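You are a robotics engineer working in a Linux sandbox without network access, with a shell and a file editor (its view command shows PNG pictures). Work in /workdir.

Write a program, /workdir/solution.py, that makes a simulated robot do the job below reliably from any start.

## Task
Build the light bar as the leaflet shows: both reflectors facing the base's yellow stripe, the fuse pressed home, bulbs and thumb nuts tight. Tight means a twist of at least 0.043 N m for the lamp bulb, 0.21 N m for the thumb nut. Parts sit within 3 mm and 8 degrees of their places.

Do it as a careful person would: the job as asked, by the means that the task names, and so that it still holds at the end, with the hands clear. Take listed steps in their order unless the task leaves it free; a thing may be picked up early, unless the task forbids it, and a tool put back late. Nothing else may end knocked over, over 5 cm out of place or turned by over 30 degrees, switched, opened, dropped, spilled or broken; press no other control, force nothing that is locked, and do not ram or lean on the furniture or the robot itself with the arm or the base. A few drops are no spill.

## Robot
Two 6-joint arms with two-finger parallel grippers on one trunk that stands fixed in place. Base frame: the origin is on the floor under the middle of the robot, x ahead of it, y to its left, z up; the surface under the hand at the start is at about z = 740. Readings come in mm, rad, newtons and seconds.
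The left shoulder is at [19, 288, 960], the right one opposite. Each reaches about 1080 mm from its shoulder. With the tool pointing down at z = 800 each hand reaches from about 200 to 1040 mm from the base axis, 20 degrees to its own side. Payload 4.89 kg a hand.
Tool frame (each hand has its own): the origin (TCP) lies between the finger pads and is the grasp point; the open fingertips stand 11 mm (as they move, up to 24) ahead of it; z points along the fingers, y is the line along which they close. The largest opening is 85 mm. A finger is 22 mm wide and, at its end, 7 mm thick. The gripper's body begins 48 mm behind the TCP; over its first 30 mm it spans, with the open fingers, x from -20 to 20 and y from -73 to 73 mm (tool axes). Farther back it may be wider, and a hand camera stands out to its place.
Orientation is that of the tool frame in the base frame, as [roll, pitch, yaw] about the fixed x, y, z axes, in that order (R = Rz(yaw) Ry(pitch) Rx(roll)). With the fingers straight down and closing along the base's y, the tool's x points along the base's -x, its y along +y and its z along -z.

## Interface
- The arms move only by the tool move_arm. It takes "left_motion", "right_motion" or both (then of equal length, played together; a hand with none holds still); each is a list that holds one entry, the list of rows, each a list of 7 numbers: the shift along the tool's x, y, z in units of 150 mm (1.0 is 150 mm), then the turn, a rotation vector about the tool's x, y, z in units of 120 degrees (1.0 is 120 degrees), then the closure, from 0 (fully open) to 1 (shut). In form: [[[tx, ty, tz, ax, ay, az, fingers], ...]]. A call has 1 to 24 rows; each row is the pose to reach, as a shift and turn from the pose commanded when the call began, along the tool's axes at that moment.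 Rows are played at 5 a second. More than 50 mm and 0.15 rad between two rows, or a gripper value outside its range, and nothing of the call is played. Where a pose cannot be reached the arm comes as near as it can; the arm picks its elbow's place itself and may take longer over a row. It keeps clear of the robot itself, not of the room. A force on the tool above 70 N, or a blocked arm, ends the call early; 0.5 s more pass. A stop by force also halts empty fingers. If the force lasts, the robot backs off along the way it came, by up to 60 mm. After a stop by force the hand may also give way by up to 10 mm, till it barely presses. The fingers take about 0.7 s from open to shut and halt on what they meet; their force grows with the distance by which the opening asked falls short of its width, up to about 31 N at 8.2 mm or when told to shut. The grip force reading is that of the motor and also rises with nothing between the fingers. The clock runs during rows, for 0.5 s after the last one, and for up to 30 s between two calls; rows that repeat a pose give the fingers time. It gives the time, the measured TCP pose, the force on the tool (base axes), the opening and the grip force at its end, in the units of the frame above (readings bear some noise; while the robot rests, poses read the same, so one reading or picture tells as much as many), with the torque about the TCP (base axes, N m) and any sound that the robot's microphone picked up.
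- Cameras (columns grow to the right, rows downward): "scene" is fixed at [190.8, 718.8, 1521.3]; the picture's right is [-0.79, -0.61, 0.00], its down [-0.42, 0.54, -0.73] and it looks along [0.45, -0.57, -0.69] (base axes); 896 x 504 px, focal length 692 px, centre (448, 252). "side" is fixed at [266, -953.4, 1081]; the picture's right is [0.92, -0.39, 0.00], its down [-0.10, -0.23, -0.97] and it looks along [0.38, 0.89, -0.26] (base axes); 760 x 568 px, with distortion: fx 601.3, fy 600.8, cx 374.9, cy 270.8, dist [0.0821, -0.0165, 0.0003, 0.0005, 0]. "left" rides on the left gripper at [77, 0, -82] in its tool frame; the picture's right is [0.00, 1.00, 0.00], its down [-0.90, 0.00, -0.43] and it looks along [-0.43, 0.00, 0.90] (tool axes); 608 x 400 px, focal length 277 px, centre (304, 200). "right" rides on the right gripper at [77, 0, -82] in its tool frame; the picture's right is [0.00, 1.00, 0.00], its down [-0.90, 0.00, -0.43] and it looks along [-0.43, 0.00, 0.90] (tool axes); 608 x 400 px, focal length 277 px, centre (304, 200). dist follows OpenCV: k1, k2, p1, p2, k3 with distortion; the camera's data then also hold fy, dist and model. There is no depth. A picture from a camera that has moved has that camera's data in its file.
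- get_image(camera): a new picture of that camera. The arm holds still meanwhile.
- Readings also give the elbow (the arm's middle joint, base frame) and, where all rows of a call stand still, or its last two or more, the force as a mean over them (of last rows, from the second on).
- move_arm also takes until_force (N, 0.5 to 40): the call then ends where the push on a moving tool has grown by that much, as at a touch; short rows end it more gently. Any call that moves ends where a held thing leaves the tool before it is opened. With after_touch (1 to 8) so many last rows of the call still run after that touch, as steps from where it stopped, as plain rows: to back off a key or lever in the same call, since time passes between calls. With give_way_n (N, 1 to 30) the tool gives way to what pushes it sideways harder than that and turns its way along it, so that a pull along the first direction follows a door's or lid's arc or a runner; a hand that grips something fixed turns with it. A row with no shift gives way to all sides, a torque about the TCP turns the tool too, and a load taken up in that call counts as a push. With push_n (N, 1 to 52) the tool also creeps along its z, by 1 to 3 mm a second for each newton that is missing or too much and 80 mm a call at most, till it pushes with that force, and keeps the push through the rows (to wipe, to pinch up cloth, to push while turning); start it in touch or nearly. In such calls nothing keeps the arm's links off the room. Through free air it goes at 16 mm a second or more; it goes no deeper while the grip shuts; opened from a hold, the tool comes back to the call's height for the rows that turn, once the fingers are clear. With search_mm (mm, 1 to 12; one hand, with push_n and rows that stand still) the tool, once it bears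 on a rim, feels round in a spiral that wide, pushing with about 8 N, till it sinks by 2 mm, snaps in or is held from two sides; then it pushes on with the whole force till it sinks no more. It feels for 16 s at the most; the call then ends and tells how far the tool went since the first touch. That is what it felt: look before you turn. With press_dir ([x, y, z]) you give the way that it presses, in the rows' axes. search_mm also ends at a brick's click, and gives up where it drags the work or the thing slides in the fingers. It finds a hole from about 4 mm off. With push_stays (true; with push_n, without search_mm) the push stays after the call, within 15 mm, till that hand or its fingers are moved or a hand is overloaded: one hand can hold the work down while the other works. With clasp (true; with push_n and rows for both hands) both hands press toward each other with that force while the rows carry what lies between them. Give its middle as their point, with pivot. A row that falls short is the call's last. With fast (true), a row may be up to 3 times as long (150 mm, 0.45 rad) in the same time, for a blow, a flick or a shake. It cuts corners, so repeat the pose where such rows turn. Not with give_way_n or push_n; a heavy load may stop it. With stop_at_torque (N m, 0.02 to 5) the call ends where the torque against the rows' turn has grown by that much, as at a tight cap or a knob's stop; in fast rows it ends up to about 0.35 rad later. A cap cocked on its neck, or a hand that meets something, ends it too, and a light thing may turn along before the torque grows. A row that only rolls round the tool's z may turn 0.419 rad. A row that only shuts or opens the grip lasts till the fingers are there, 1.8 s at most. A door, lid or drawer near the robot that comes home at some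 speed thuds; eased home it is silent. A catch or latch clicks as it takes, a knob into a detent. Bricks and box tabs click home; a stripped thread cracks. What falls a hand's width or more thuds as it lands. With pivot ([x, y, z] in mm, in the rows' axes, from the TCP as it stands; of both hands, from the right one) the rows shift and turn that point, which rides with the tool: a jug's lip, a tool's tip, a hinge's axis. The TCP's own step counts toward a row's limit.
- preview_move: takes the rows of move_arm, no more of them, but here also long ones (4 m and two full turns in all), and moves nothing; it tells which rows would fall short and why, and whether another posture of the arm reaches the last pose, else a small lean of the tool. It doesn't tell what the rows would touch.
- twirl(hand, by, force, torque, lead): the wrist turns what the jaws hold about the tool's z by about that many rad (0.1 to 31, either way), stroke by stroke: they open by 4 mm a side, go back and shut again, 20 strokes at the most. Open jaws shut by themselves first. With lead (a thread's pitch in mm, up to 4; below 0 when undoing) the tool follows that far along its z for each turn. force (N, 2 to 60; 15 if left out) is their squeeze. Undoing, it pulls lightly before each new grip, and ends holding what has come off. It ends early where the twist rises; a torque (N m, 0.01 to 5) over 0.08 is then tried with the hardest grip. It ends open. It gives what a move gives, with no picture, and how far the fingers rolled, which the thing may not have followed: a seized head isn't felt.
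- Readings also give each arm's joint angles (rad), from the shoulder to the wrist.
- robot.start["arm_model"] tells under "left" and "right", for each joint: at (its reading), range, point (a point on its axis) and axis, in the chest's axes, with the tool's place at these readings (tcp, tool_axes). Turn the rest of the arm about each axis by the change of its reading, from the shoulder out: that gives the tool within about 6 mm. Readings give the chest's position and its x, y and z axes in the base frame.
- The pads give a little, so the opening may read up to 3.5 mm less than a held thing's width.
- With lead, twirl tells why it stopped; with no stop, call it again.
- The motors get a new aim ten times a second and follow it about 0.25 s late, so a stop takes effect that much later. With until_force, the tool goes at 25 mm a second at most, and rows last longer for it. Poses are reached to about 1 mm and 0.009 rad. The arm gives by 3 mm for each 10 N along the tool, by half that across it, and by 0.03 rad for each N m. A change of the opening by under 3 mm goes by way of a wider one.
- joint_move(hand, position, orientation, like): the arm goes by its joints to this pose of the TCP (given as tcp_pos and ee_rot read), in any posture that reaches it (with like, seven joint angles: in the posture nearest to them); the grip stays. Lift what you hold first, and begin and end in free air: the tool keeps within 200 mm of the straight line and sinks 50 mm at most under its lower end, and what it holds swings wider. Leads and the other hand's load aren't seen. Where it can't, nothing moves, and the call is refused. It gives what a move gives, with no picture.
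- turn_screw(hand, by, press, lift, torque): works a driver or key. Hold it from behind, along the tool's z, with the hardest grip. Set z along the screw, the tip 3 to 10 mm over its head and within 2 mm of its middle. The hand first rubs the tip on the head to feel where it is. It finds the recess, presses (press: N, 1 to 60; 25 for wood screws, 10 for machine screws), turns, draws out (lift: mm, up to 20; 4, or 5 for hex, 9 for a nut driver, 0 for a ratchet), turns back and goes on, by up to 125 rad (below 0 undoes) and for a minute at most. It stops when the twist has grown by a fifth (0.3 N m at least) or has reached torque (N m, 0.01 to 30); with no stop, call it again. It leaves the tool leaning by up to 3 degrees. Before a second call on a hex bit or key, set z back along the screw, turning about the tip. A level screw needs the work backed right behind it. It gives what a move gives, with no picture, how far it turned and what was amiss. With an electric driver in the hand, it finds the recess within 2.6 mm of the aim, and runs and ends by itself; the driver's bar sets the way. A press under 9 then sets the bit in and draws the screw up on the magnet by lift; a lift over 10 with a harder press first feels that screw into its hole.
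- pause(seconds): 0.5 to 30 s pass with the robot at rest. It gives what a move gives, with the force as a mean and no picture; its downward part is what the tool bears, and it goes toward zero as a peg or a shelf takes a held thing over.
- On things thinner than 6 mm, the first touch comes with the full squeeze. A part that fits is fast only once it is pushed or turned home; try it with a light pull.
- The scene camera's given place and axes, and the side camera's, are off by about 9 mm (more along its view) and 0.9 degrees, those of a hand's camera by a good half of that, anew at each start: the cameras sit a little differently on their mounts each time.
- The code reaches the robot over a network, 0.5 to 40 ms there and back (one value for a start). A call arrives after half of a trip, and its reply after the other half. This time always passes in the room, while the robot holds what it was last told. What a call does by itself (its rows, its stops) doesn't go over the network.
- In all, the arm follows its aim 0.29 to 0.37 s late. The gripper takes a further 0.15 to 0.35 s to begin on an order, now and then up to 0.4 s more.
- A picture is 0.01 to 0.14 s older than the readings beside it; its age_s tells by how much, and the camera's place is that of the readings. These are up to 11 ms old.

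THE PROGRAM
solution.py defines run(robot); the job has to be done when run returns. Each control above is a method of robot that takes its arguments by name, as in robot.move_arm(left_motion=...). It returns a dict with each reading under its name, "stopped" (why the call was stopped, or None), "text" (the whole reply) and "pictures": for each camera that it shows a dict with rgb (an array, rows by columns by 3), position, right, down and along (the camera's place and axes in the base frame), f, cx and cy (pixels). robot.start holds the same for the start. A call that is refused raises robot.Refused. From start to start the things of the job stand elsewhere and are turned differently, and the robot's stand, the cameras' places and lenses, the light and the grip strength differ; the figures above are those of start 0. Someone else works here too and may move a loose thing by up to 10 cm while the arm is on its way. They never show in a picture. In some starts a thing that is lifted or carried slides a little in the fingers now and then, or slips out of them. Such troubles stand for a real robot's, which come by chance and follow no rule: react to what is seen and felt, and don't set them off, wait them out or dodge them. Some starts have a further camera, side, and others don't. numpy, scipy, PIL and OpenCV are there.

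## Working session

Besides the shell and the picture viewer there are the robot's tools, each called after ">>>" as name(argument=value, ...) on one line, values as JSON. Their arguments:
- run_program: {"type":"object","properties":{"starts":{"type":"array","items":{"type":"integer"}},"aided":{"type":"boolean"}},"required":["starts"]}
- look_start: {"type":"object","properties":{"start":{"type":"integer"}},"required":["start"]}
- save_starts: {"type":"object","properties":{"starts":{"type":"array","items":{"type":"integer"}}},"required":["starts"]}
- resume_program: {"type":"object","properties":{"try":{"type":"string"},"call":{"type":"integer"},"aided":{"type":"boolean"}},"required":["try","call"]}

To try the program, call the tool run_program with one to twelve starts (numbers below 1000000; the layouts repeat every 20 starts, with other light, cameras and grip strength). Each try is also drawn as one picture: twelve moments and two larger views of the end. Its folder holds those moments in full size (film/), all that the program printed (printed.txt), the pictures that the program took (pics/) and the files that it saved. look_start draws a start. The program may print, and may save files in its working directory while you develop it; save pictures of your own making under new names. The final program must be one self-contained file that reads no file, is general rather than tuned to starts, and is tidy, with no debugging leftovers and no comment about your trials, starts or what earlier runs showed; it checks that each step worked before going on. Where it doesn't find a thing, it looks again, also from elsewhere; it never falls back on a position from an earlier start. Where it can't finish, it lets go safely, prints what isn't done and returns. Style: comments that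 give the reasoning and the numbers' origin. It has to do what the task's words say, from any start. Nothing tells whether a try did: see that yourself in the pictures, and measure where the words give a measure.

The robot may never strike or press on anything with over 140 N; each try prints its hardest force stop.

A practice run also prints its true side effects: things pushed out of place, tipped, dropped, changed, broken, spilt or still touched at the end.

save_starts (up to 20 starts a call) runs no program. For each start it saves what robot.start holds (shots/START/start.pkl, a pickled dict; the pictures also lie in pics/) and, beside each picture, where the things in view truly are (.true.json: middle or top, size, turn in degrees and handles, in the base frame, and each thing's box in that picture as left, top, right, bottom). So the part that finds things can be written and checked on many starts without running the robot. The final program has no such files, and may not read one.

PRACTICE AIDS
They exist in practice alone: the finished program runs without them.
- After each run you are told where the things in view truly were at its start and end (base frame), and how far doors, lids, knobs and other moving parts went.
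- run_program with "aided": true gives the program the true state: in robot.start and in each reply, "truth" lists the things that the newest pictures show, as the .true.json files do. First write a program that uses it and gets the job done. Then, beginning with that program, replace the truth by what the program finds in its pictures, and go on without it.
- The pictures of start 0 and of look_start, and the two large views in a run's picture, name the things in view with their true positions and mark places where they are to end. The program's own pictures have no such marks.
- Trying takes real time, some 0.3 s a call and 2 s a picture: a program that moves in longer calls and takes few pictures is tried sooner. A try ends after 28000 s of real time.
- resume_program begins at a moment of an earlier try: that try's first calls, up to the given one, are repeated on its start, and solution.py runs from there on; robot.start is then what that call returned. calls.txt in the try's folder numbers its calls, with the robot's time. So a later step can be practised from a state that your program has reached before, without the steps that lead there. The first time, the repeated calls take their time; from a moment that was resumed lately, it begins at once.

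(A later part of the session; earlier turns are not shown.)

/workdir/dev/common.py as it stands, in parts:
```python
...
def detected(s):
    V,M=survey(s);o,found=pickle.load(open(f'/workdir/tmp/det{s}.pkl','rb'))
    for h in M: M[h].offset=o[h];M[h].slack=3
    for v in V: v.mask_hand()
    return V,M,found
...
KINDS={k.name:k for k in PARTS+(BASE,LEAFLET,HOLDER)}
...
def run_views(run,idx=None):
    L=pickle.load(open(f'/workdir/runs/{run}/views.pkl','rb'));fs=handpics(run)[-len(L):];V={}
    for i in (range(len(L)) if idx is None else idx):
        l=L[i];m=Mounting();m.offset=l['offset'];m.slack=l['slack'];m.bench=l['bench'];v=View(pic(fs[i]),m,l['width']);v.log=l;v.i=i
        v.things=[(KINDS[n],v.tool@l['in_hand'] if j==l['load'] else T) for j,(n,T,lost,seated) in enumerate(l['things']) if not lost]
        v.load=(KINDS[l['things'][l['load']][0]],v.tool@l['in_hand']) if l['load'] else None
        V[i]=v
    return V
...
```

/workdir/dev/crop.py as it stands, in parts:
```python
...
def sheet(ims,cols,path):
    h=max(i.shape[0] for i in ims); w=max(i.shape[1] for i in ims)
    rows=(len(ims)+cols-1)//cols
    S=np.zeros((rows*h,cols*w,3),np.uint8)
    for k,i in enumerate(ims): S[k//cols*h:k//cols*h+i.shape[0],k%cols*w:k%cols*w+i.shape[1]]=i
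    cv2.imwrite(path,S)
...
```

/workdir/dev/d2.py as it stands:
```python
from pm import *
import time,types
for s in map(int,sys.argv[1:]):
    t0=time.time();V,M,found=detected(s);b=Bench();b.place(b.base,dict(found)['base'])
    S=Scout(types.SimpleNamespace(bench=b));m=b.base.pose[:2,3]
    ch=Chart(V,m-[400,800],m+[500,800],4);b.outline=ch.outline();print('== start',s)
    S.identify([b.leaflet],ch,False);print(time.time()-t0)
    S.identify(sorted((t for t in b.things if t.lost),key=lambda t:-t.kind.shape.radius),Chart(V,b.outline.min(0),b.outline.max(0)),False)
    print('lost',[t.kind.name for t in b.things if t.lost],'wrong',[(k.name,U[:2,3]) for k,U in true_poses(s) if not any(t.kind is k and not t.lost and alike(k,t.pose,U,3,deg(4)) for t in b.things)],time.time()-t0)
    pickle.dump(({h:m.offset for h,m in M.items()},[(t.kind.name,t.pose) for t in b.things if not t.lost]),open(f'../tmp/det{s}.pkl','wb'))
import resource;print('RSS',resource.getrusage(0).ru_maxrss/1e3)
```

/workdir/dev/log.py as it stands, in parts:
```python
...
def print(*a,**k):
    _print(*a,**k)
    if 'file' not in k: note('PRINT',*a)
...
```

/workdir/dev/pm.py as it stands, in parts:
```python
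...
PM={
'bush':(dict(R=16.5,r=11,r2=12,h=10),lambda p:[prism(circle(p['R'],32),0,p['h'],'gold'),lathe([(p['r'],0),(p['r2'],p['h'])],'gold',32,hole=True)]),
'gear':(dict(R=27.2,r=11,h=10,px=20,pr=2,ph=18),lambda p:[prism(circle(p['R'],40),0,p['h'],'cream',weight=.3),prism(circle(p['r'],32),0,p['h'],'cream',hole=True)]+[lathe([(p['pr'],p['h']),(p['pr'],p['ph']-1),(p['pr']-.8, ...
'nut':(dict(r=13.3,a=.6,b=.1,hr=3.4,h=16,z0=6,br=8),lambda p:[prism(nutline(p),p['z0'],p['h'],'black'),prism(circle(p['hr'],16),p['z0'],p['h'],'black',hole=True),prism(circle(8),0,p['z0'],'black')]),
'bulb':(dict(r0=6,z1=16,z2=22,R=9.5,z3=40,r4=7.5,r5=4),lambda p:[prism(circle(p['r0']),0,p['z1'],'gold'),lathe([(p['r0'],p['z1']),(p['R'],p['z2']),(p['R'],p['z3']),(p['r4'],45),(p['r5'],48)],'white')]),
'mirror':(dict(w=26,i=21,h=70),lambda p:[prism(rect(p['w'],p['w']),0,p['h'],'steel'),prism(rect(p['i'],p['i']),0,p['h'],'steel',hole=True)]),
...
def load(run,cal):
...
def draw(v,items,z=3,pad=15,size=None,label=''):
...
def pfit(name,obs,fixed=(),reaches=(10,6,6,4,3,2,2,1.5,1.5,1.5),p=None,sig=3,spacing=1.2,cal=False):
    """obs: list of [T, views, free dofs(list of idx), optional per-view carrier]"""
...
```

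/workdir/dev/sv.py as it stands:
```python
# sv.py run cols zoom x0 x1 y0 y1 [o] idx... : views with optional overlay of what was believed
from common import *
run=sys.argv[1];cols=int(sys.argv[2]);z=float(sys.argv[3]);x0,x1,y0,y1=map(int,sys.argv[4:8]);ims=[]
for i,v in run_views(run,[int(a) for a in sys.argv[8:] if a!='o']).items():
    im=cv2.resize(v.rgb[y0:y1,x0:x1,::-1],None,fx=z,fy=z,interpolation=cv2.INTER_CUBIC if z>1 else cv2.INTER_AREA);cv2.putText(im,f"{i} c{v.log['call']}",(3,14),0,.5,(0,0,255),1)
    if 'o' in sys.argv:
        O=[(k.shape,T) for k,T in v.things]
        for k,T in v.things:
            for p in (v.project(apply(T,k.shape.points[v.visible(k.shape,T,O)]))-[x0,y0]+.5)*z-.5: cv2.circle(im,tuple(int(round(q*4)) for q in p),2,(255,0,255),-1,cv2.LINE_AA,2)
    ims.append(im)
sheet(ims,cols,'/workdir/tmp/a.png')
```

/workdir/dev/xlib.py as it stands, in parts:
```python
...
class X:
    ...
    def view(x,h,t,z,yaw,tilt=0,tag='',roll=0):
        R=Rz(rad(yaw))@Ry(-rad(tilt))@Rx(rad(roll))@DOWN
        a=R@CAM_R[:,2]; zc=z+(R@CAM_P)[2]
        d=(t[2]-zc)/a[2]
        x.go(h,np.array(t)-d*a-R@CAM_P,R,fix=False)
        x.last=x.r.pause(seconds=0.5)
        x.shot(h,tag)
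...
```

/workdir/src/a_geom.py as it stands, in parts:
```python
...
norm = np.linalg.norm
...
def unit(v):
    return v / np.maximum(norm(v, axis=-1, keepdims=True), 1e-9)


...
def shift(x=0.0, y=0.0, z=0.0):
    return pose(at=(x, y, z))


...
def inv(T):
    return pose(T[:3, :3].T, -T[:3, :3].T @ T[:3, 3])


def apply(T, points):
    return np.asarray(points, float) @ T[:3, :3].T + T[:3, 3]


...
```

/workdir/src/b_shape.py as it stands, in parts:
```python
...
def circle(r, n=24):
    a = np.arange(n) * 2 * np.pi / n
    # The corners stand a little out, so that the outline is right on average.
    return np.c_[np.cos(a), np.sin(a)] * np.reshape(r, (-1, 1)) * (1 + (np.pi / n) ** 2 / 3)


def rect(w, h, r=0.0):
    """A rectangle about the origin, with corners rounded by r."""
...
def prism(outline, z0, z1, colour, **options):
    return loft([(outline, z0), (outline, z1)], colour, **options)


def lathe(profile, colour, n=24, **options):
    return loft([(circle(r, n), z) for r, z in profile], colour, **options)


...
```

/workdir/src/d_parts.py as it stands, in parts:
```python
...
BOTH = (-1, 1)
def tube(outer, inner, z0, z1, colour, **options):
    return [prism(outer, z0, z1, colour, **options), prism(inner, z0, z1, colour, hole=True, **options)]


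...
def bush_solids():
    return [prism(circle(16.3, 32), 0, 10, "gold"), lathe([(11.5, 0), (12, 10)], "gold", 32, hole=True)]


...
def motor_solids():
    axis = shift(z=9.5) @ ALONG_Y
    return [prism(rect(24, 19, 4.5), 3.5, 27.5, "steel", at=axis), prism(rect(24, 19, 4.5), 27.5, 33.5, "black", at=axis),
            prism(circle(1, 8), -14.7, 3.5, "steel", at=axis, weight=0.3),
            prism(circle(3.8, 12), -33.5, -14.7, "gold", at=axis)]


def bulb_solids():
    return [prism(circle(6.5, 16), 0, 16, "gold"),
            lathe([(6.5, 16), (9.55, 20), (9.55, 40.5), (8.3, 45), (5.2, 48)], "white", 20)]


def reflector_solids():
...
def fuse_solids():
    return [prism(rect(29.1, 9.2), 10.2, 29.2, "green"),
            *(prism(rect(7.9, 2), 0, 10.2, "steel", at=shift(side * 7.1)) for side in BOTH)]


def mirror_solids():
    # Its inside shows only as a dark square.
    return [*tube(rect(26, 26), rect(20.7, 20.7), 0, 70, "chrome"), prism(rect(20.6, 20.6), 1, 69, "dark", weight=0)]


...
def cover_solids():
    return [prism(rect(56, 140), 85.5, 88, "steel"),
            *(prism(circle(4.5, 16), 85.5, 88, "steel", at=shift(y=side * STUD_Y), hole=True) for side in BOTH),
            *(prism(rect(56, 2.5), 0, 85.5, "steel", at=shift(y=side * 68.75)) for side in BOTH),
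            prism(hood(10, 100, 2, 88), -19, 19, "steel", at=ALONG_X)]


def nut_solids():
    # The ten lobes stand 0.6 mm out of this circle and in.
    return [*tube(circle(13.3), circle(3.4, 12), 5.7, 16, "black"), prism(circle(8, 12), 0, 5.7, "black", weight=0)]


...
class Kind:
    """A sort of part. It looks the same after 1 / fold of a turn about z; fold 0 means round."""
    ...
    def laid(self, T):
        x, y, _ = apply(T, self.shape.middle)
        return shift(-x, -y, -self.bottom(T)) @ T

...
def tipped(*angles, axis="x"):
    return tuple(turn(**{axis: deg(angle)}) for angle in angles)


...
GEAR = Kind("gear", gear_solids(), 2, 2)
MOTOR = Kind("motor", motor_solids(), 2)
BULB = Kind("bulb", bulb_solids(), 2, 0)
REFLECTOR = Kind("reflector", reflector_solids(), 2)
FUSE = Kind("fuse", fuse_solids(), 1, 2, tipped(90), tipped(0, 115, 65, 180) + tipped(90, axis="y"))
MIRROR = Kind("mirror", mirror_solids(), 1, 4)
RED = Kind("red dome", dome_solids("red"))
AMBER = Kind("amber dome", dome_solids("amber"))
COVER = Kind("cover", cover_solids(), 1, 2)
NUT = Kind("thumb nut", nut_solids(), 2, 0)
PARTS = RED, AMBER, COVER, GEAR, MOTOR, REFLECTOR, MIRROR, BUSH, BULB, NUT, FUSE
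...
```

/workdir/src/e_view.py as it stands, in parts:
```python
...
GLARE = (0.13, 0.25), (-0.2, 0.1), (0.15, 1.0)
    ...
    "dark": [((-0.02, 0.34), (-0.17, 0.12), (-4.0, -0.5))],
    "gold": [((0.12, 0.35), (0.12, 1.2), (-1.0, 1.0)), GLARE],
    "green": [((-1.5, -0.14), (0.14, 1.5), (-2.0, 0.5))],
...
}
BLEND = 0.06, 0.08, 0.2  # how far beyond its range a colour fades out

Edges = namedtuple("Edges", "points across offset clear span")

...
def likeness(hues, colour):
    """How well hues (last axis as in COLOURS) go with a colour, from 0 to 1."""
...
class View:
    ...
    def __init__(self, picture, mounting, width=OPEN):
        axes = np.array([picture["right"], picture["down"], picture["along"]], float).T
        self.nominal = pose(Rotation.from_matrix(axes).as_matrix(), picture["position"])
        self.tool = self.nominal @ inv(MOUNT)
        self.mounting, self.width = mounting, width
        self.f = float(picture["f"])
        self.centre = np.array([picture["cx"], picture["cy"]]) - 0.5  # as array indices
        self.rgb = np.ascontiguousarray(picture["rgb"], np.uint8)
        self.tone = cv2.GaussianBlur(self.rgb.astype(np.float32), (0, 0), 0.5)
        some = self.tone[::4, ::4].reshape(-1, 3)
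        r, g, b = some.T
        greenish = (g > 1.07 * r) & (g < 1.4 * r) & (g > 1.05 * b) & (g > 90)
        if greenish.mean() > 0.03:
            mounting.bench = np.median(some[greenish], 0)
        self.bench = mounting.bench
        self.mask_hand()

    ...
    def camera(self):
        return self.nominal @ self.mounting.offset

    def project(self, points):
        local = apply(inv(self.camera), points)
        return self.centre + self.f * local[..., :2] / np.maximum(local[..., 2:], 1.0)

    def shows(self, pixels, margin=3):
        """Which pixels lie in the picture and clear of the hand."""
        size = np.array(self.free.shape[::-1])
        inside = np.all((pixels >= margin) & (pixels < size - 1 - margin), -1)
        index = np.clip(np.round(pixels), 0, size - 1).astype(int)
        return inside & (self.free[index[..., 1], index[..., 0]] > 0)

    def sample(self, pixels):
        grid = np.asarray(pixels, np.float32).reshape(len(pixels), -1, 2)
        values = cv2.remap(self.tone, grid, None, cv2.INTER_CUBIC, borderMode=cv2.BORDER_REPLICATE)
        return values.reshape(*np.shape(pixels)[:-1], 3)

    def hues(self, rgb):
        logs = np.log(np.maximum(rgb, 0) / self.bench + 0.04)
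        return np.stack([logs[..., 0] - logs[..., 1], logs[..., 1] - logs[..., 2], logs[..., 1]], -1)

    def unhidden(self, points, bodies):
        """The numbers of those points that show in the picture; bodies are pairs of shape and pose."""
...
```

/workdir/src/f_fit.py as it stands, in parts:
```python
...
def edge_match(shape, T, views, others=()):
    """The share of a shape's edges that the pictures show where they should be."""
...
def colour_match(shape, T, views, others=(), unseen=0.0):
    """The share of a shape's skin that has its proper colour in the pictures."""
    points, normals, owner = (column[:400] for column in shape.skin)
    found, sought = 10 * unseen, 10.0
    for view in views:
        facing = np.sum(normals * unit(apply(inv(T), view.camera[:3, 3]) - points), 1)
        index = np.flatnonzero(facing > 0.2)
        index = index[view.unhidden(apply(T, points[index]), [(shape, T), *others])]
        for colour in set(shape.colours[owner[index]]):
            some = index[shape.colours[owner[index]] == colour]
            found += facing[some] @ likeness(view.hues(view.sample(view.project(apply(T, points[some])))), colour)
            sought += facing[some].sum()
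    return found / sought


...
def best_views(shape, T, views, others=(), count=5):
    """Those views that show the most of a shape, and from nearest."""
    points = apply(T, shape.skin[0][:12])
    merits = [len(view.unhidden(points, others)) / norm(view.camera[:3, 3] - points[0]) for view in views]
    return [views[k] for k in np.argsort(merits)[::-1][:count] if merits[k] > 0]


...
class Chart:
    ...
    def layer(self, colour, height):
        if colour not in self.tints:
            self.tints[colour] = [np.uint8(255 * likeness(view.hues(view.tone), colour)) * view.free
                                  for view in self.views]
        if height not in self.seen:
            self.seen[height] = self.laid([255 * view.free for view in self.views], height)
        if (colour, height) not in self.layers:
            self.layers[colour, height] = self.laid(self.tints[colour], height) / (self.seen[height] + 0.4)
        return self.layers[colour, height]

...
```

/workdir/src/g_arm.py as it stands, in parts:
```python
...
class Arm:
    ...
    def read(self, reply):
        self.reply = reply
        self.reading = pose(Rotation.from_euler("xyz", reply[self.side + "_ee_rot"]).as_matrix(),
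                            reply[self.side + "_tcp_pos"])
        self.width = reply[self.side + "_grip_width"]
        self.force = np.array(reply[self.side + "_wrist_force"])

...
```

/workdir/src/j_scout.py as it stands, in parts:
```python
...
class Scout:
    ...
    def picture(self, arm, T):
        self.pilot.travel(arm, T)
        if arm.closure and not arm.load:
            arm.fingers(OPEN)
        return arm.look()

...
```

View /workdir/tmp/b.png

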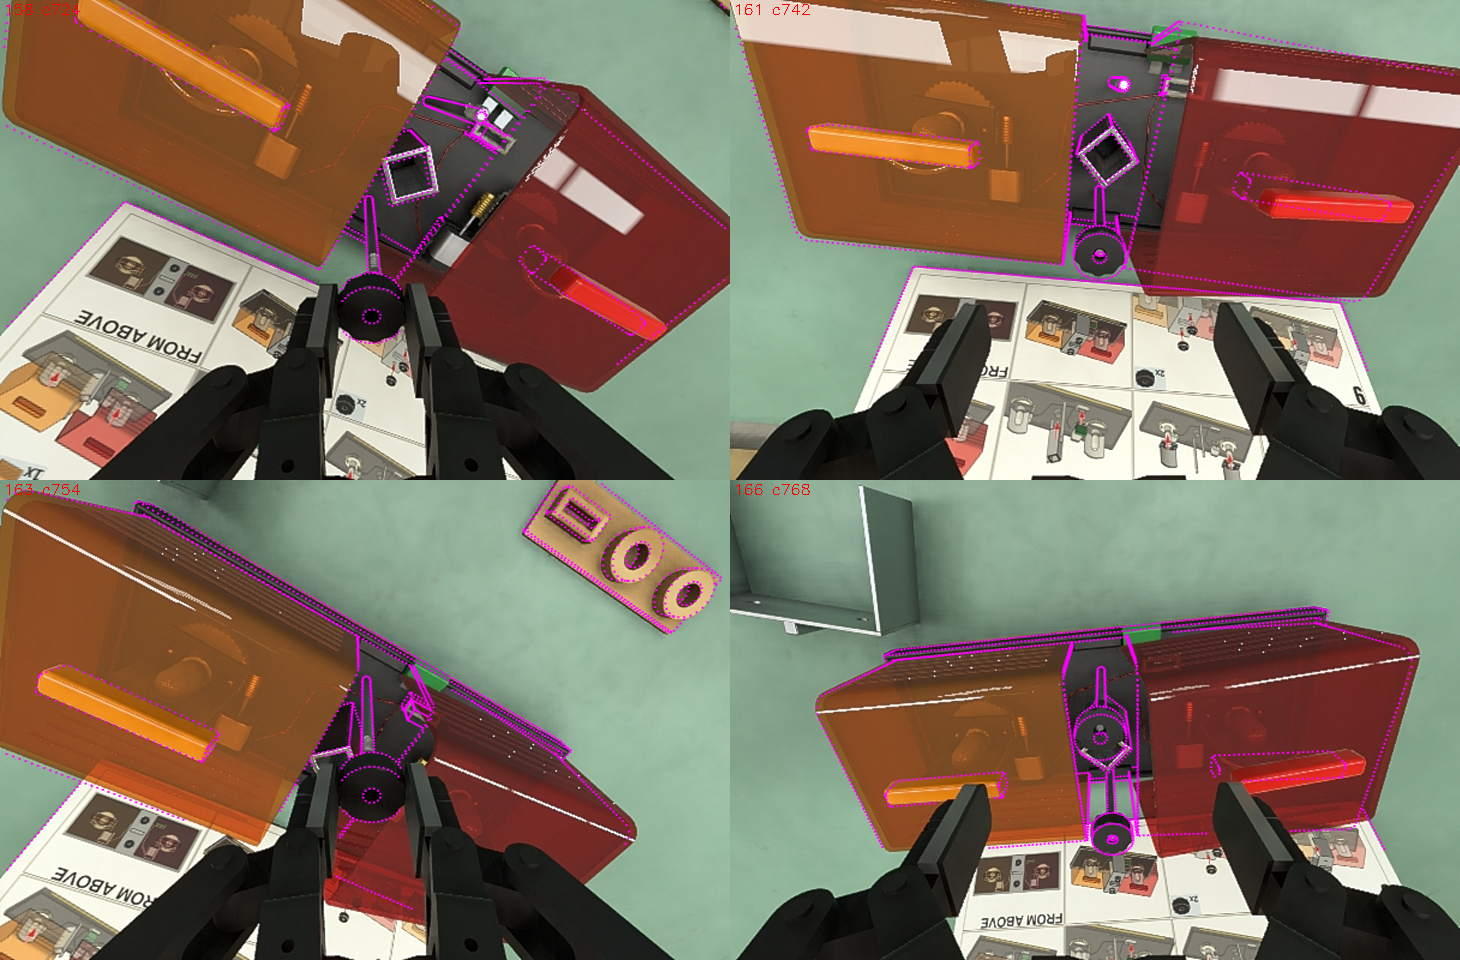

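```bash
cd /workdir/dev && python sv.py 009_start0 3 3 230 380 170 320 o 82 83 84 && cp ../tmp/a.png ../tmp/b.png && python sv.py 009_start0 3 3 230 380 170 320 82 83 84 && python -c "
import cv2,numpy as np
cv2.imwrite('../tmp/a.png',np.vstack([cv2.imread('../tmp/b.png'),cv2.imread('../tmp/a.png')]))"
```

```text
(no output)
```

View /workdir/tmp/a.png

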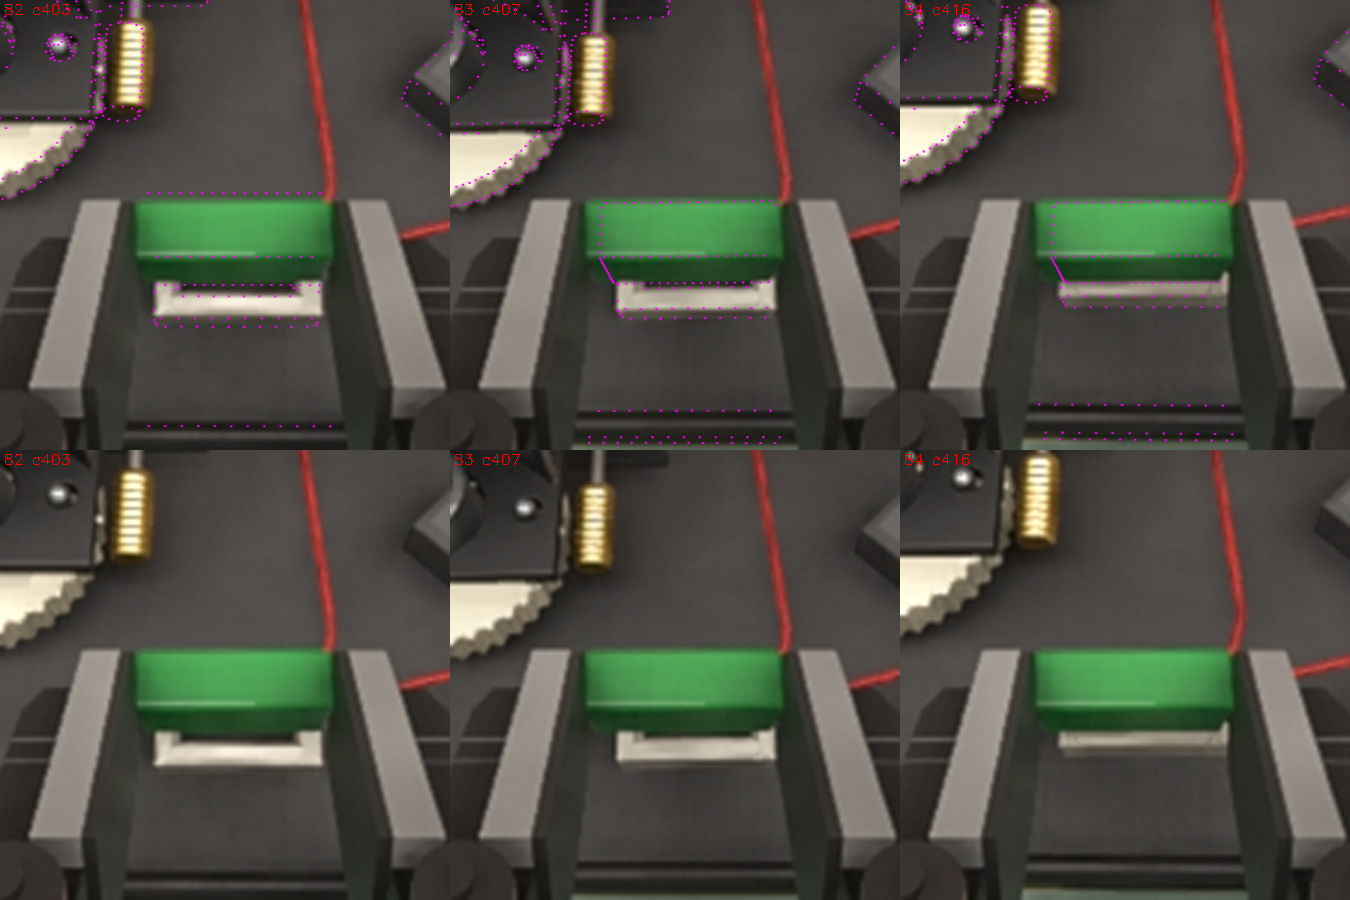

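```bash
cd /workdir/dev && sed -n 60,120p pm.py; cat m3.py | head -40
```

```text
    for p in ((a-lo+.5)*z-.5): cv2.circle(im,tuple(int(round(q*4)) for q in p),3,(255,0,255),-1,cv2.LINE_AA,2)
    cv2.putText(im,label,(3,14),0,0.5,(0,0,255),1)
    return im
def pfit(name,obs,fixed=(),reaches=(10,6,6,4,3,2,2,1.5,1.5,1.5),p=None,sig=3,spacing=1.2,cal=False):
    """obs: list of [T, views, free dofs(list of idx), optional per-view carrier]"""
    p=dict(p or PM[name][0]);f=PM[name][1];keys=[k for k in p if k not in fixed];p0=dict(p)
    ms=list({id(v.mounting):v.mounting for o in obs for v in o[1]}.values()) if cal else []
    for reach in reaches:
        S=Shape(f(p),spacing);D=[]
        for k in keys:
            for e in(1e-5,-1e-5):
                S2=Shape(f({**p,k:p[k]+e}),spacing)
                if len(S2.points)==len(S.points): D.append((S2.points-S.points)/e);break
            else: D.append(0*S.points)
        D=np.array(D).reshape(len(keys),len(S.points),3);n=len(keys)+6*len(obs)+6*len(ms);H=np.zeros((n,n));g=np.zeros(n);es=[]
        for j,o in enumerate(obs):
            for v in o[1]:
                C=getattr(v,'carrier',EYE);T=C@o[0]
                idx=v.visible(S,T,getattr(v,'others',()))
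                if not len(idx): continue
                E=v.seek(S,T,idx,reach);sl=v.slopes(E);w=trust(E,reach)
                J=np.zeros((len(idx),n));J[:,:len(keys)]=np.einsum('kni,ni->nk',D[:,idx],sl@T[:3,:3])
                J[:,len(keys)+6*j:len(keys)+6*j+6]=np.c_[sl@C[:3,:3],np.cross(E.points-T[:3,3],sl)@C[:3,:3]]
                if cal:
                    c=len(keys)+6*len(obs)+6*ms.index(v.mounting);K=v.camera
                    J[:,c:c+6]=-np.c_[sl@K[:3,:3],np.cross(E.points-K[:3,3],sl)@K[:3,:3]]
                H+=J.T@(J*w[:,None]);g+=J.T@(w*E.offset);es.append(E.offset[E.clear>.5])
        pr=np.r_[np.full(len(keys),1/sig**2),np.concatenate([[(1e-2 if d<3 else 10) if d in o[2] else 1e14 for d in range(6)] for o in obs]),np.tile([.01]*3+[100]*3,len(ms))]
        g[:len(keys)]+=np.array([p0[k]-p[k] for k in keys])/sig**2
        if reach>5: pr[:len(keys)]=1e9
        x=np.linalg.solve(H+np.diag(pr),g)
        for k,d in zip(keys,x): p[k]+=d
        for j,o in enumerate(obs):
            d=x[len(keys)+6*j:][:6];o[0]=shift(*d[:3])@about(o[0][:3,3],turn(*d[3:]))@o[0]
        for j,m in enumerate(ms):
            d=x[len(keys)+6*len(obs)+6*j:][:6];m.offset=m.offset@shift(*d[:3])@turn(*d[3:])
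    sd=np.sqrt(np.diag(np.linalg.inv(H+np.diag(pr))))
    print(name,' '.join(f'{k}={p[k]:.2f}'+('?' if s>.3 else '') for k,s in zip(keys,sd)),'| med',np.median(abs(np.concatenate(es))).round(2))
    for o in obs: print('   ',o[0][:3,3],np.degrees(rotvec(o[0])))
    for m in ms: print('   cal',m.offset[:3,3],rotvec(m.offset)*1000)
    return p,Shape(f(p),spacing)
def tri(obs):
    A=np.zeros((3,3));b=np.zeros(3)
    for v,uv in obs:
        d=unit(v.camera[:3,:3]@np.r_[(np.array(uv)-v.centre)/v.f,1]);M=np.eye(3)-np.outer(d,d);A+=M;b+=M@v.camera[:3,3]
    return np.linalg.solve(A,b)
def onz(v,uv,z):
    d=v.camera[:3,:3]@np.r_[(np.array(uv)-v.centre)/v.f,1];o=v.camera[:3,3]
    return o+d*(z-o[2])/d[2]
def on(x,y,yaw,z=740): return shift(x,y,z)@turn(z=deg(yaw))
from pm import *
V=load('004_start0',{'left':[-1.286,.842,6.182,3.75,-4.291,2.891]})
W=load('005_start0',{'left':[0]*6,'right':[0]*6})
for v in W:
    if v.cam=='left': v.mounting=V[0].mounting; v.free=V[0].free
p=dict(l=356,w=144,il=347,iw=135,f=12,h=19,px=105,pR=10.3,pr=7.8,ph=50,sy=40,sr=2.9,st=2,sh=125,fx=-50,fy=-42,fl=31.4,fw=12.9,fil=23,fiw=4.7,fh=24,dw=18.6,dh=26,cx=72,cy=42.5,cw=31,cl=37,ct=2.5,ch=23,tl=42,ty=58,th=19)
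obs=[[on(718,-55.8,-91.4),V[:14]+W[23:33],[0,1,2,5]]]
p,S=pfit('base',obs,p=p,fixed=['sh'],reaches=(2,2,1.5,1.5,1,1,1),cal=True,sig=.5)
ims=[draw(W[i],[(S,obs[0][0])],size=950) for i in(24,26)]
o2=[[obs[0][0],W[33:42],[0,1,2,5]]]
pfit('base',o2,p=p,fixed=list(p),reaches=(12,8,8,6,4,3,2,2,1.5,1.5,1,1),cal=True)
pfit('base',o2,p=p,fixed=['sh'],reaches=(1.5,1.5,1,1,1),cal=True,sig=.5)
sheet(ims,2,'../tmp/b.png')
def near(T,d=230): 
    return [v for v in V+W[23:] if norm(v.camera[:3,3]-T[:3,3])<d and v.shows(v.project(T[:3,3]),40) and (v.cam=='left')==(T[1,3]>-200)]
ims=[];P={}
for name,T,fixed,show,q in (('bush',on(572.3,-62.5,0),['h'],(V[32],V[33]),{}),('nut',on(577.2,-134.5,84+18),['h','br'],(V[35],V[36]),{}),
    ('motor',on(505,258,-35),['h'],(V[18],V[21]),{}),('refl',on(728.25,479.15,-169.8),['H'],(V[54],V[56]),dict(y=18,y0=-15,y1=19,px=20.7,r=34,t=2.2)),('holder',on(520.3,61,-90),[],(V[28],V[29]),dict(l=152)),('dome',on(784,327,73),['H'],(V[60],V[61]),{}),('dome',on(783,-358,-42),['H'],(W[46],W[47]),{}),('cover',on(581,-321,-4),['H'],(W[42],W[44]),{})):
    obs=[[T,near(T,330 if name in('dome','cover') else 230),[0,1,2,5] if name in('bush','nut','mirror','refl','dome','gear','cover') else [0,1,5]]]
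    print(len(obs[0][1]),end=' ')
    p,S=pfit(name,obs,fixed,spacing=.8,p={**PM[name][0],**q},reaches=(6,4,3,3,2,2,1.5,1.5,1.5) if name in('motor','dome','cover','holder') else (2,2,1.5,1.5,1.5));P[name]=p
    ims+=[draw(v,[(S,obs[0][0])],size=450) for v in show]
sheet(ims,4,'../tmp/a.png')
```

```bash
cd /workdir/dev && cat > m4.py <<'E'
from pm import *
PM['fuse']=(dict(w=29,t=9,z1=10.2,z2=29.2,bx=7.1,bw=7.9,bt=2),lambda p:[prism(rect(p['w'],p['t']),p['z1'],p['z2'],'green')]+[prism(rect(p['bw'],p['bt']),0,p['z1'],'steel',at=shift(s*p['bx'])) for s in(-1,1)])
V=load('004_start0',{'left':[-1.286,.842,6.182,3.75,-4.291,2.891]})
_,_,found=detected(0);T=dict(found)['fuse']
near=[v for v in V if norm(v.camera[:3,3]-T[:3,3])<200 and v.shows(v.project(T[:3,3]),40)]
print([round(norm(v.camera[:3,3]-T[:3,3])) for v in near])
obs=[[T,near,[0,1,2,5]]];p,S=pfit('fuse',obs,reaches=(2,2,1.5,1.5,1.5),spacing=.8)
c=apply(T,FUSE.shape.middle)
ims=[cv2.resize(cv2.getRectSubPix(v.rgb,(100,100),tuple(map(float,v.project(c))))[:,:,::-1],None,fx=4,fy=4,interpolation=cv2.INTER_CUBIC) for v in near[:4]]+[draw(v,[(S,obs[0][0])],size=400) for v in near[:4]]
sheet(ims,4,'../tmp/a.png')
for s in (0,1,4,8,11,15):
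    V,M,found=detected(s);T=dict(found)['fuse'];pfit('fuse',[[T,best_views(FUSE.shape,T,V,[(KINDS[n].shape,U) for n,U in found if n!='fuse'],8),[0,1,2,5]]],fixed=['bt'],reaches=(2,1.5,1.5,1.5),spacing=.8)
E
python m4.py
```

```text
[111, 116, 125, 124, 167, 182, 147]
fuse w=29.31 t=7.16 z1=10.07 z2=29.02 bx=7.09 bw=7.84 bt=0.40 | med 0.34
    [608.56  85.46 745.45] [ 68.22 -70.92 -70.92]
fuse w=28.46 t=8.16 z1=9.96 z2=28.30 bx=6.93 bw=7.64 | med 0.29
    [608.15  85.48 744.77] [ 68.28 -70.82 -70.82]
fuse w=28.45 t=7.85 z1=10.00 z2=28.48 bx=6.94 bw=7.29 | med 0.31
    [ 536.3  -121.88  744.7 ] [83.84 38.67 38.67]
fuse w=28.56 t=7.22 z1=9.91 z2=28.15 bx=6.92 bw=8.12 | med 0.27
    [ 809.01 -309.37  744.58] [ 88.56 -18.83 -18.83]
fuse w=28.60 t=7.84 z1=10.09 z2=28.51 bx=6.96 bw=7.68 | med 0.38
    [686.86  13.1  745.36] [  26.54 -112.51 -112.51]
fuse w=28.72 t=8.62 z1=10.00 z2=28.54 bx=6.99 bw=7.66 | med 0.42
    [577.29 -51.9  744.7 ] [  41.57 -101.01 -101.01]
fuse w=28.41 t=7.31 z1=9.86 z2=28.14 bx=6.93 bw=7.94 | med 0.3
    [746.6  239.58 744.51] [ 34.77 106.56 106.56]
```

View /workdir/tmp/a.png

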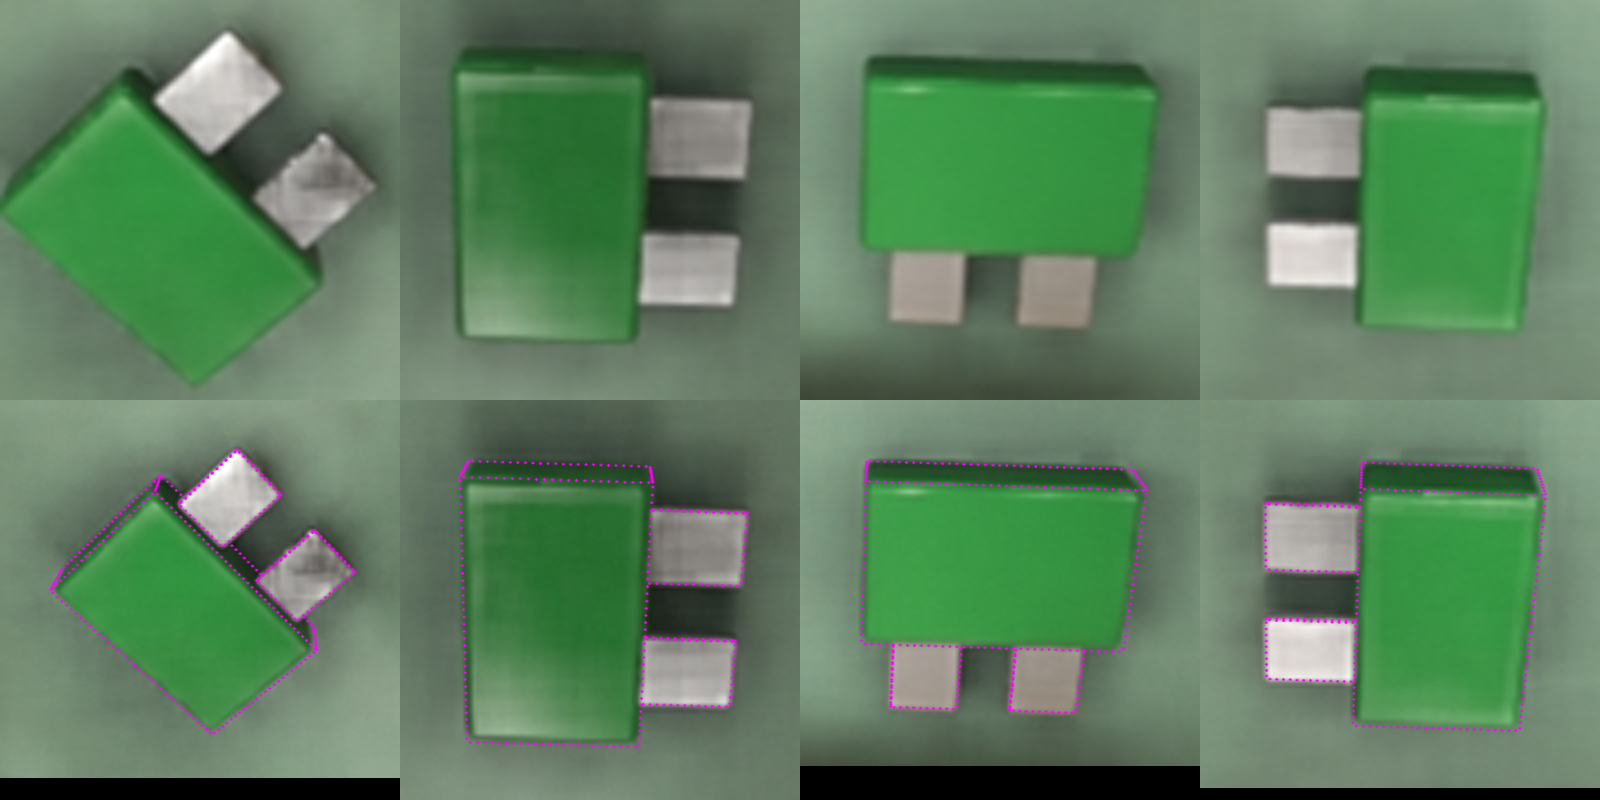

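```bash
cd /workdir/dev && cat > c3.py <<'E'
from pm import *
L=pickle.load(open('/workdir/runs/009_start0/views.pkl','rb'))
idx=[i for i,l in enumerate(L) if l['load']]
for i,v in run_views('009_start0',idx).items():
    k,T=v.load;O=[(kk.shape,U) for kk,U in v.things if not np.allclose(U,T)]
    shape=k.shape;out=''
    points, normals, owner = (column[:1000] for column in shape.skin)
    facing = np.sum(normals * unit(apply(inv(T), v.camera[:3, 3]) - points), 1)
    index = np.flatnonzero(facing > 0.2);index = index[v.unhidden(apply(T, points[index]), [(shape, T), *O])]
    for colour in set(shape.colours[owner[index]]):
        some = index[shape.colours[owner[index]] == colour];h=v.hues(v.sample(v.project(apply(T, points[some]))));bad=likeness(h,colour)<.5
        if bad.mean()>.25: out+=f' {colour} {bad.mean():.2f} '+str(np.percentile(h[bad],[15,50,85],axis=0).T.round(2).tolist())
    print(i,k.name,round(edge_match(shape,T,[v],O),2),round(colour_match(shape,T,[v],O),2),out)
E
python c3.py; python sv.py 009_start0 3 3 230 380 170 320 o 30 34 32 
```

```text
30 bush 0.61 0.22  gold 0.71 [[0.37, 0.45, 0.51], [0.48, 0.65, 0.8], [-1.23, -0.71, -0.14]]
31 bush 0.62 0.21  gold 0.71 [[0.38, 0.44, 0.51], [0.46, 0.63, 0.8], [-1.28, -0.67, -0.14]]
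32 bush 0.65 0.1  gold 0.87 [[0.38, 0.41, 0.45], [0.42, 0.6, 0.79], [-1.36, -1.22, -0.33]]
35 bush 0.58 0.24  gold 0.71 [[0.36, 0.44, 0.49], [0.48, 0.64, 0.74], [-1.23, -0.73, -0.3]]
36 bush 0.61 0.12  gold 0.91 [[0.32, 0.42, 0.48], [0.48, 0.63, 0.77], [-1.29, -0.95, -0.32]]
37 bush 0.66 0.16  gold 0.86 [[0.37, 0.39, 0.45], [0.51, 0.63, 0.92], [-1.67, -1.45, -0.66]]
40 gear 0.65 0.81  steel 0.35 [[0.22, 0.23, 0.25], [-0.01, 0.0, 0.02], [-0.47, -0.3, -0.07]]
41 gear 0.67 0.82  steel 0.41 [[0.21, 0.23, 0.24], [-0.01, 0.01, 0.01], [-0.38, -0.27, -0.22]]
42 gear 0.6 0.77  steel 0.62 [[0.24, 0.24, 0.25], [-0.01, -0.01, 0.01], [-0.45, -0.37, -0.31]]
45 gear 0.66 0.76  steel 0.57 [[0.2, 0.22, 0.22], [0.0, 0.0, 0.01], [-0.6, -0.33, -0.26]]
46 gear 0.68 0.76  steel 0.79 [[0.2, 0.21, 0.22], [0.0, 0.01, 0.02], [-0.59, -0.32, -0.24]]
47 gear 0.6 0.7  steel 0.92 [[0.2, 0.21, 0.21], [-0.05, 0.01, 0.05], [-1.13, -0.42, -0.24]]
50 motor 0.73 0.69  gold 0.61 [[0.38, 0.4, 0.42], [0.36, 0.58, 0.65], [-0.6, -0.51, -0.19]]
51 motor 0.72 0.67  gold 0.53 [[0.38, 0.4, 0.42], [0.34, 0.57, 0.68], [-0.56, -0.44, -0.23]]
52 motor 0.64 0.63  gold 0.84 [[0.39, 0.41, 0.44], [0.37, 0.55, 0.68], [-0.88, -0.69, -0.4]]
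55 motor 0.48 0.56  steel 0.46 [[0.13, 0.14, 0.18], [-0.07, -0.04, -0.03], [-1.07, -0.94, -0.76]] gold 0.60 [[0.39, 0.41, 0.42], [0.42, 0.57, 0.69], [-0.77, -0.56, -0.35]]
56 motor 0.66 0.53  steel 0.44 [[0.21, 0.22, 0.23], [-0.09, -0.08, -0.07], [-1.17, -1.09, -0.96]] gold 0.95 [[0.4, 0.44, 0.45], [0.43, 0.54, 0.68], [-0.61, -0.49, -0.15]]
57 motor 0.71 0.52  steel 0.44 [[0.2, 0.21, 0.23], [-0.12, -0.09, -0.07], [-1.2, -1.16, -1.08]] gold 0.98 [[0.41, 0.44, 0.46], [0.42, 0.57, 0.69], [-1.16, -0.61, -0.3]]
60 bulb 0.52 0.33  gold 0.41 [[0.38, 0.39, 0.42], [0.35, 0.53, 0.56], [-0.7, -0.63, -0.41]] white 0.60 [[0.17, 0.19, 0.25], [-0.05, -0.03, 0.01], [-1.15, -0.73, -0.35]]
61 bulb 0.59 0.33  gold 0.48 [[0.39, 0.4, 0.41], [0.47, 0.52, 0.57], [-0.61, -0.49, -0.36]] white 0.58 [[0.18, 0.2, 0.26], [-0.06, -0.04, 0.01], [-1.16, -0.79, -0.36]]
62 bulb 0.49 0.33  gold 0.59 [[0.38, 0.4, 0.42], [0.38, 0.52, 0.57], [-0.92, -0.74, -0.56]] white 0.57 [[0.19, 0.2, 0.26], [-0.06, -0.03, 0.02], [-1.16, -0.78, -0.35]]
65 bulb 0.59 0.35  white 0.64 [[0.15, 0.19, 0.26], [-0.03, -0.0, 0.05], [-1.29, -0.82, -0.36]]
66 bulb 0.64 0.29  white 0.66 [[0.15, 0.17, 0.27], [-0.02, 0.01, 0.08], [-1.41, -0.81, -0.36]]
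67 bulb 0.56 0.33  white 0.61 [[0.17, 0.19, 0.28], [-0.04, -0.0, 0.04], [-1.37, -0.82, -0.37]]
70 reflector 0.57 0.53  steel 0.66 [[0.11, 0.14, 0.16], [-0.07, -0.05, -0.03], [-1.46, -0.97, -0.78]]
71 reflector 0.6 0.67  steel 0.36 [[0.12, 0.17, 0.18], [-0.07, -0.06, -0.03], [-1.28, -0.72, -0.52]]
72 reflector 0.62 0.57  steel 0.57 [[0.15, 0.17, 0.18], [-0.1, -0.07, -0.04], [-1.49, -0.96, -0.64]]
73 reflector 0.51 0.35  steel 0.90 [[0.14, 0.17, 0.18], [-0.12, -0.08, -0.04], [-1.48, -0.9, -0.59]]
76 reflector 0.56 0.53  steel 0.68 [[0.04, 0.15, 0.18], [-0.08, -0.05, 0.01], [-1.29, -0.68, -0.19]]
77 reflector 0.55 0.67  steel 0.35 [[-0.04, 0.16, 0.19], [-0.06, -0.05, 0.02], [-1.35, -0.68, -0.09]]
78 reflector 0.58 0.7  steel 0.36 [[0.15, 0.17, 0.18], [-0.12, -0.08, -0.05], [-1.65, -0.8, -0.56]]
79 reflector 0.56 0.48  steel 0.70 [[0.16, 0.18, 0.2], [-0.12, -0.09, -0.03], [-1.53, -0.72, -0.56]]
82 fuse 0.33 0.79 
83 fuse 0.55 0.84 
84 fuse 0.69 0.82 
88 mirror 0.72 0.61  chrome 0.31 [[-0.15, -0.09, 0.11], [-0.02, 0.12, 0.16], [-0.63, -0.38, -0.32]]
89 mirror 0.58 0.4  chrome 0.73 [[0.22, 0.33, 0.4], [-0.07, -0.06, -0.04], [-1.47, -1.21, -0.74]]
90 mirror 0.65 0.33  chrome 0.86 [[0.21, 0.29, 0.44], [-0.09, -0.07, -0.05], [-1.81, -1.47, -0.64]]
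94 red dome 0.66 0.69 
95 red dome 0.66 0.69 
96 red dome 0.33 0.66 
100 amber dome 0.73 0.69 
101 amber dome 0.74 0.69 
102 amber dome 0.65 0.67 
158 thumb nut 0.48 0.8 
159 thumb nut 0.49 0.8 
160 thumb nut 0.45 0.83 
163 thumb nut 0.47 0.81 
164 thumb nut 0.46 0.84 
165 thumb nut 0.46 0.84 
```

View /workdir/tmp/a.png

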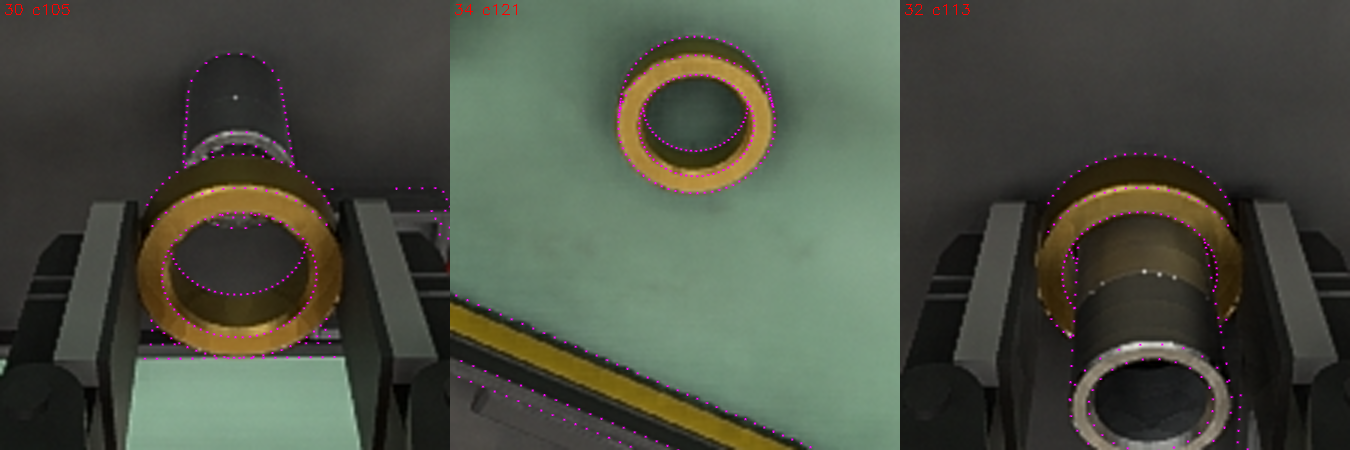

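```bash
cd /workdir && git init -q . 2>/dev/null; cp -r src /tmp/src_009 && cat > dev/ed.py <<'E'
def sub(f,*pairs):
    p='/workdir/src/'+f if '/' not in f else '/workdir/'+f;s=open(p).read()
    for a,b in zip(pairs[::2],pairs[1::2]):
        assert s.count(a)==1,(f,s.count(a),a[:70])
        s=s.replace(a,b)
    open(p,'w').write(s)
def between(f,a,b,new):
    p='/workdir/src/'+f;s=open(p).read();i=s.index(a);j=s.index(b,i) if b else len(s)
    open(p,'w').write(s[:i]+new+s[j:])
E
cd dev && python - <<'E'
from ed import *
sub('d_parts.py',
'''    return [prism(circle(16.3, 32), 0, 10, "gold"), lathe([(11.5, 0), (12, 10)], "gold", 32, hole=True)]''',
'''    return tube(circle(16.3, 32), circle(11.5, 32), 0, 10, "gold")''',
'''    return [prism(rect(29.1, 9.2), 10.2, 29.2, "green"),
            *(prism(rect(7.9, 2), 0, 10.2, "steel", at=shift(side * 7.1)) for side in BOTH)]''',
'''    # Its edges are rounded, so it looks smaller than it is: 9 mm thick.
    return [prism(rect(28.5, 8.2), 10.1, 28.6, "green"), prism(rect(2, 9), 18, 20, "green", weight=0),
            *(prism(rect(7.8, 1.2), 0, 10.1, "steel", at=shift(side * 7)) for side in BOTH)]''',
'''MOTOR = Kind("motor", motor_solids(), 2)
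BULB = Kind("bulb", bulb_solids(), 2, 0)
REFLECTOR = Kind("reflector", reflector_solids(), 2)''',
'''MOTOR = Kind("motor", motor_solids(), 2, falls=tipped(90, axis="y"))
BULB = Kind("bulb", bulb_solids(), 2, 0, falls=tipped(90))
REFLECTOR = Kind("reflector", reflector_solids(), 2, falls=tipped(-90, 110) + tipped(-90, 90, axis="y"))''',
'''mirror_solids(), 1, 4)''','''mirror_solids(), 1, 4, falls=tipped(90))''',
'''cover_solids(), 1, 2)''','''cover_solids(), 1, 2, falls=tipped(90) + tipped(90, axis="y"))''',
'''nut_solids(), 2, 0)''','''nut_solids(), 2, 0, falls=tipped(43, 90, 180))''')
sub('e_view.py',
'''[((0.12, 0.35), (0.12, 1.2), (-1.0, 1.0)), GLARE]''','''[((0.12, 0.35), (0.12, 1.2), (-1.0, 1.0)), ((0.35, 0.5), (0.45, 1.0), (-1.2, 0.0)), GLARE]''',
'''BLEND = 0.06, 0.08, 0.2  # how far beyond its range a colour fades out
''','''BLEND = 0.06, 0.08, 0.2  # how far beyond its range a colour fades out
SHADE = 0, 0, 0.8  # how much darker a thing can be in the hand's shadow
''',
'''        self.rgb = np.ascontiguousarray(picture["rgb"], np.uint8)
        self.tone = cv2.GaussianBlur(self.rgb.astype(np.float32), (0, 0), 0.5)
        some = self.tone[::4, ::4].reshape(-1, 3)''','''        self.rgb = cv2.GaussianBlur(np.ascontiguousarray(picture["rgb"], np.uint8), (0, 0), 0.5)
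        some = np.float32(self.rgb[::4, ::4].reshape(-1, 3))''',
'''cv2.remap(self.tone,''','''cv2.remap(self.rgb,''',
'''return values.reshape(''','''return np.float32(values).reshape(''')
sub('f_fit.py',
'''            found += facing[some] @ likeness(view.hues(view.sample(view.project(apply(T, points[some])))), colour)
''','''            hues = view.hues(view.sample(view.project(apply(T, points[some]))))
            found += facing[some] @ np.maximum(likeness(hues, colour), 0.8 * likeness(hues + SHADE, colour))
''',
'view.hues(view.tone)','view.hues(view.rgb)',
'''            self.layers[colour, height] = self.laid(self.tints[colour], height) / (self.seen[height] + 0.4)
        return self.layers[colour, height]''',
'''            share = self.laid(self.tints[colour], height) / (self.seen[height] + 0.4)
            self.layers[colour, height] = np.uint8(255 * share)
        return self.layers[colour, height] / np.float32(255)''')
E
python d2.py 17 | grep 'RSS\|fuse\|lost\|bush' & python d2.py 18 | grep 'RSS\|fuse\|lost\|bush'; wait
```

```text
    finds fuse [([669.0, -125.0, 756.0], 0.53), ([678.0, -88.0, 745.0], 0.29), ([669.0, -124.0, 741.0], 0.25), ([678.0, -124.0, 745.0], 0.1), ([684.0, -93.0, 741.0], 0.09), ([663.0, -121.0, 744.0], 0.08)]
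    finds bush [([642.0, -237.0, 740.0], 0.8), ([676.0, -138.0, 740.0], 0.74), ([701.0, -125.0, 740.0], 0.06), ([964.0, -5.0, 740.0], 0.03), ([969.0, 77.0, 740.0], 0.02), ([970.0, 113.0, 740.0], 0.02), ([957.0, -277.0, 740.0], 0.02), ([967.0, 22.0, 740.0], 0.02), ([968.0, 44.0, 740.0], 0.01)]
lost ['reflector', 'reflector'] wrong [('reflector', array([700.99, 249.24])), ('reflector', array([ 649.18, -601.62]))] 69.11489415168762
RSS 255.856
    finds fuse [([470.0, 135.0, 745.0], 0.48), ([460.0, 146.0, 759.0], 0.28), ([485.0, 115.0, 754.0], 0.17), ([463.0, 162.0, 754.0], 0.11), ([469.0, 134.0, 769.0], 0.1), ([494.0, 123.0, 754.0], 0.07)]
    finds bush [([474.0, -250.0, 740.0], 0.81), ([535.0, 82.0, 740.0], 0.75), ([691.0, 457.0, 740.0], 0.03), ([759.0, 3.0, 740.0], 0.03), ([759.0, 16.0, 740.0], 0.03), ([761.0, 50.0, 740.0], 0.02), ([763.0, 74.0, 740.0], 0.02), ([764.0, 96.0, 740.0], 0.01), ([766.0, 159.0, 740.0], 0.01)]
lost ['reflector', 'reflector'] wrong [('reflector', array([440.  , 521.73])), ('reflector', array([ 635.69, -335.49]))] 69.4613778591156
RSS 257.344
```

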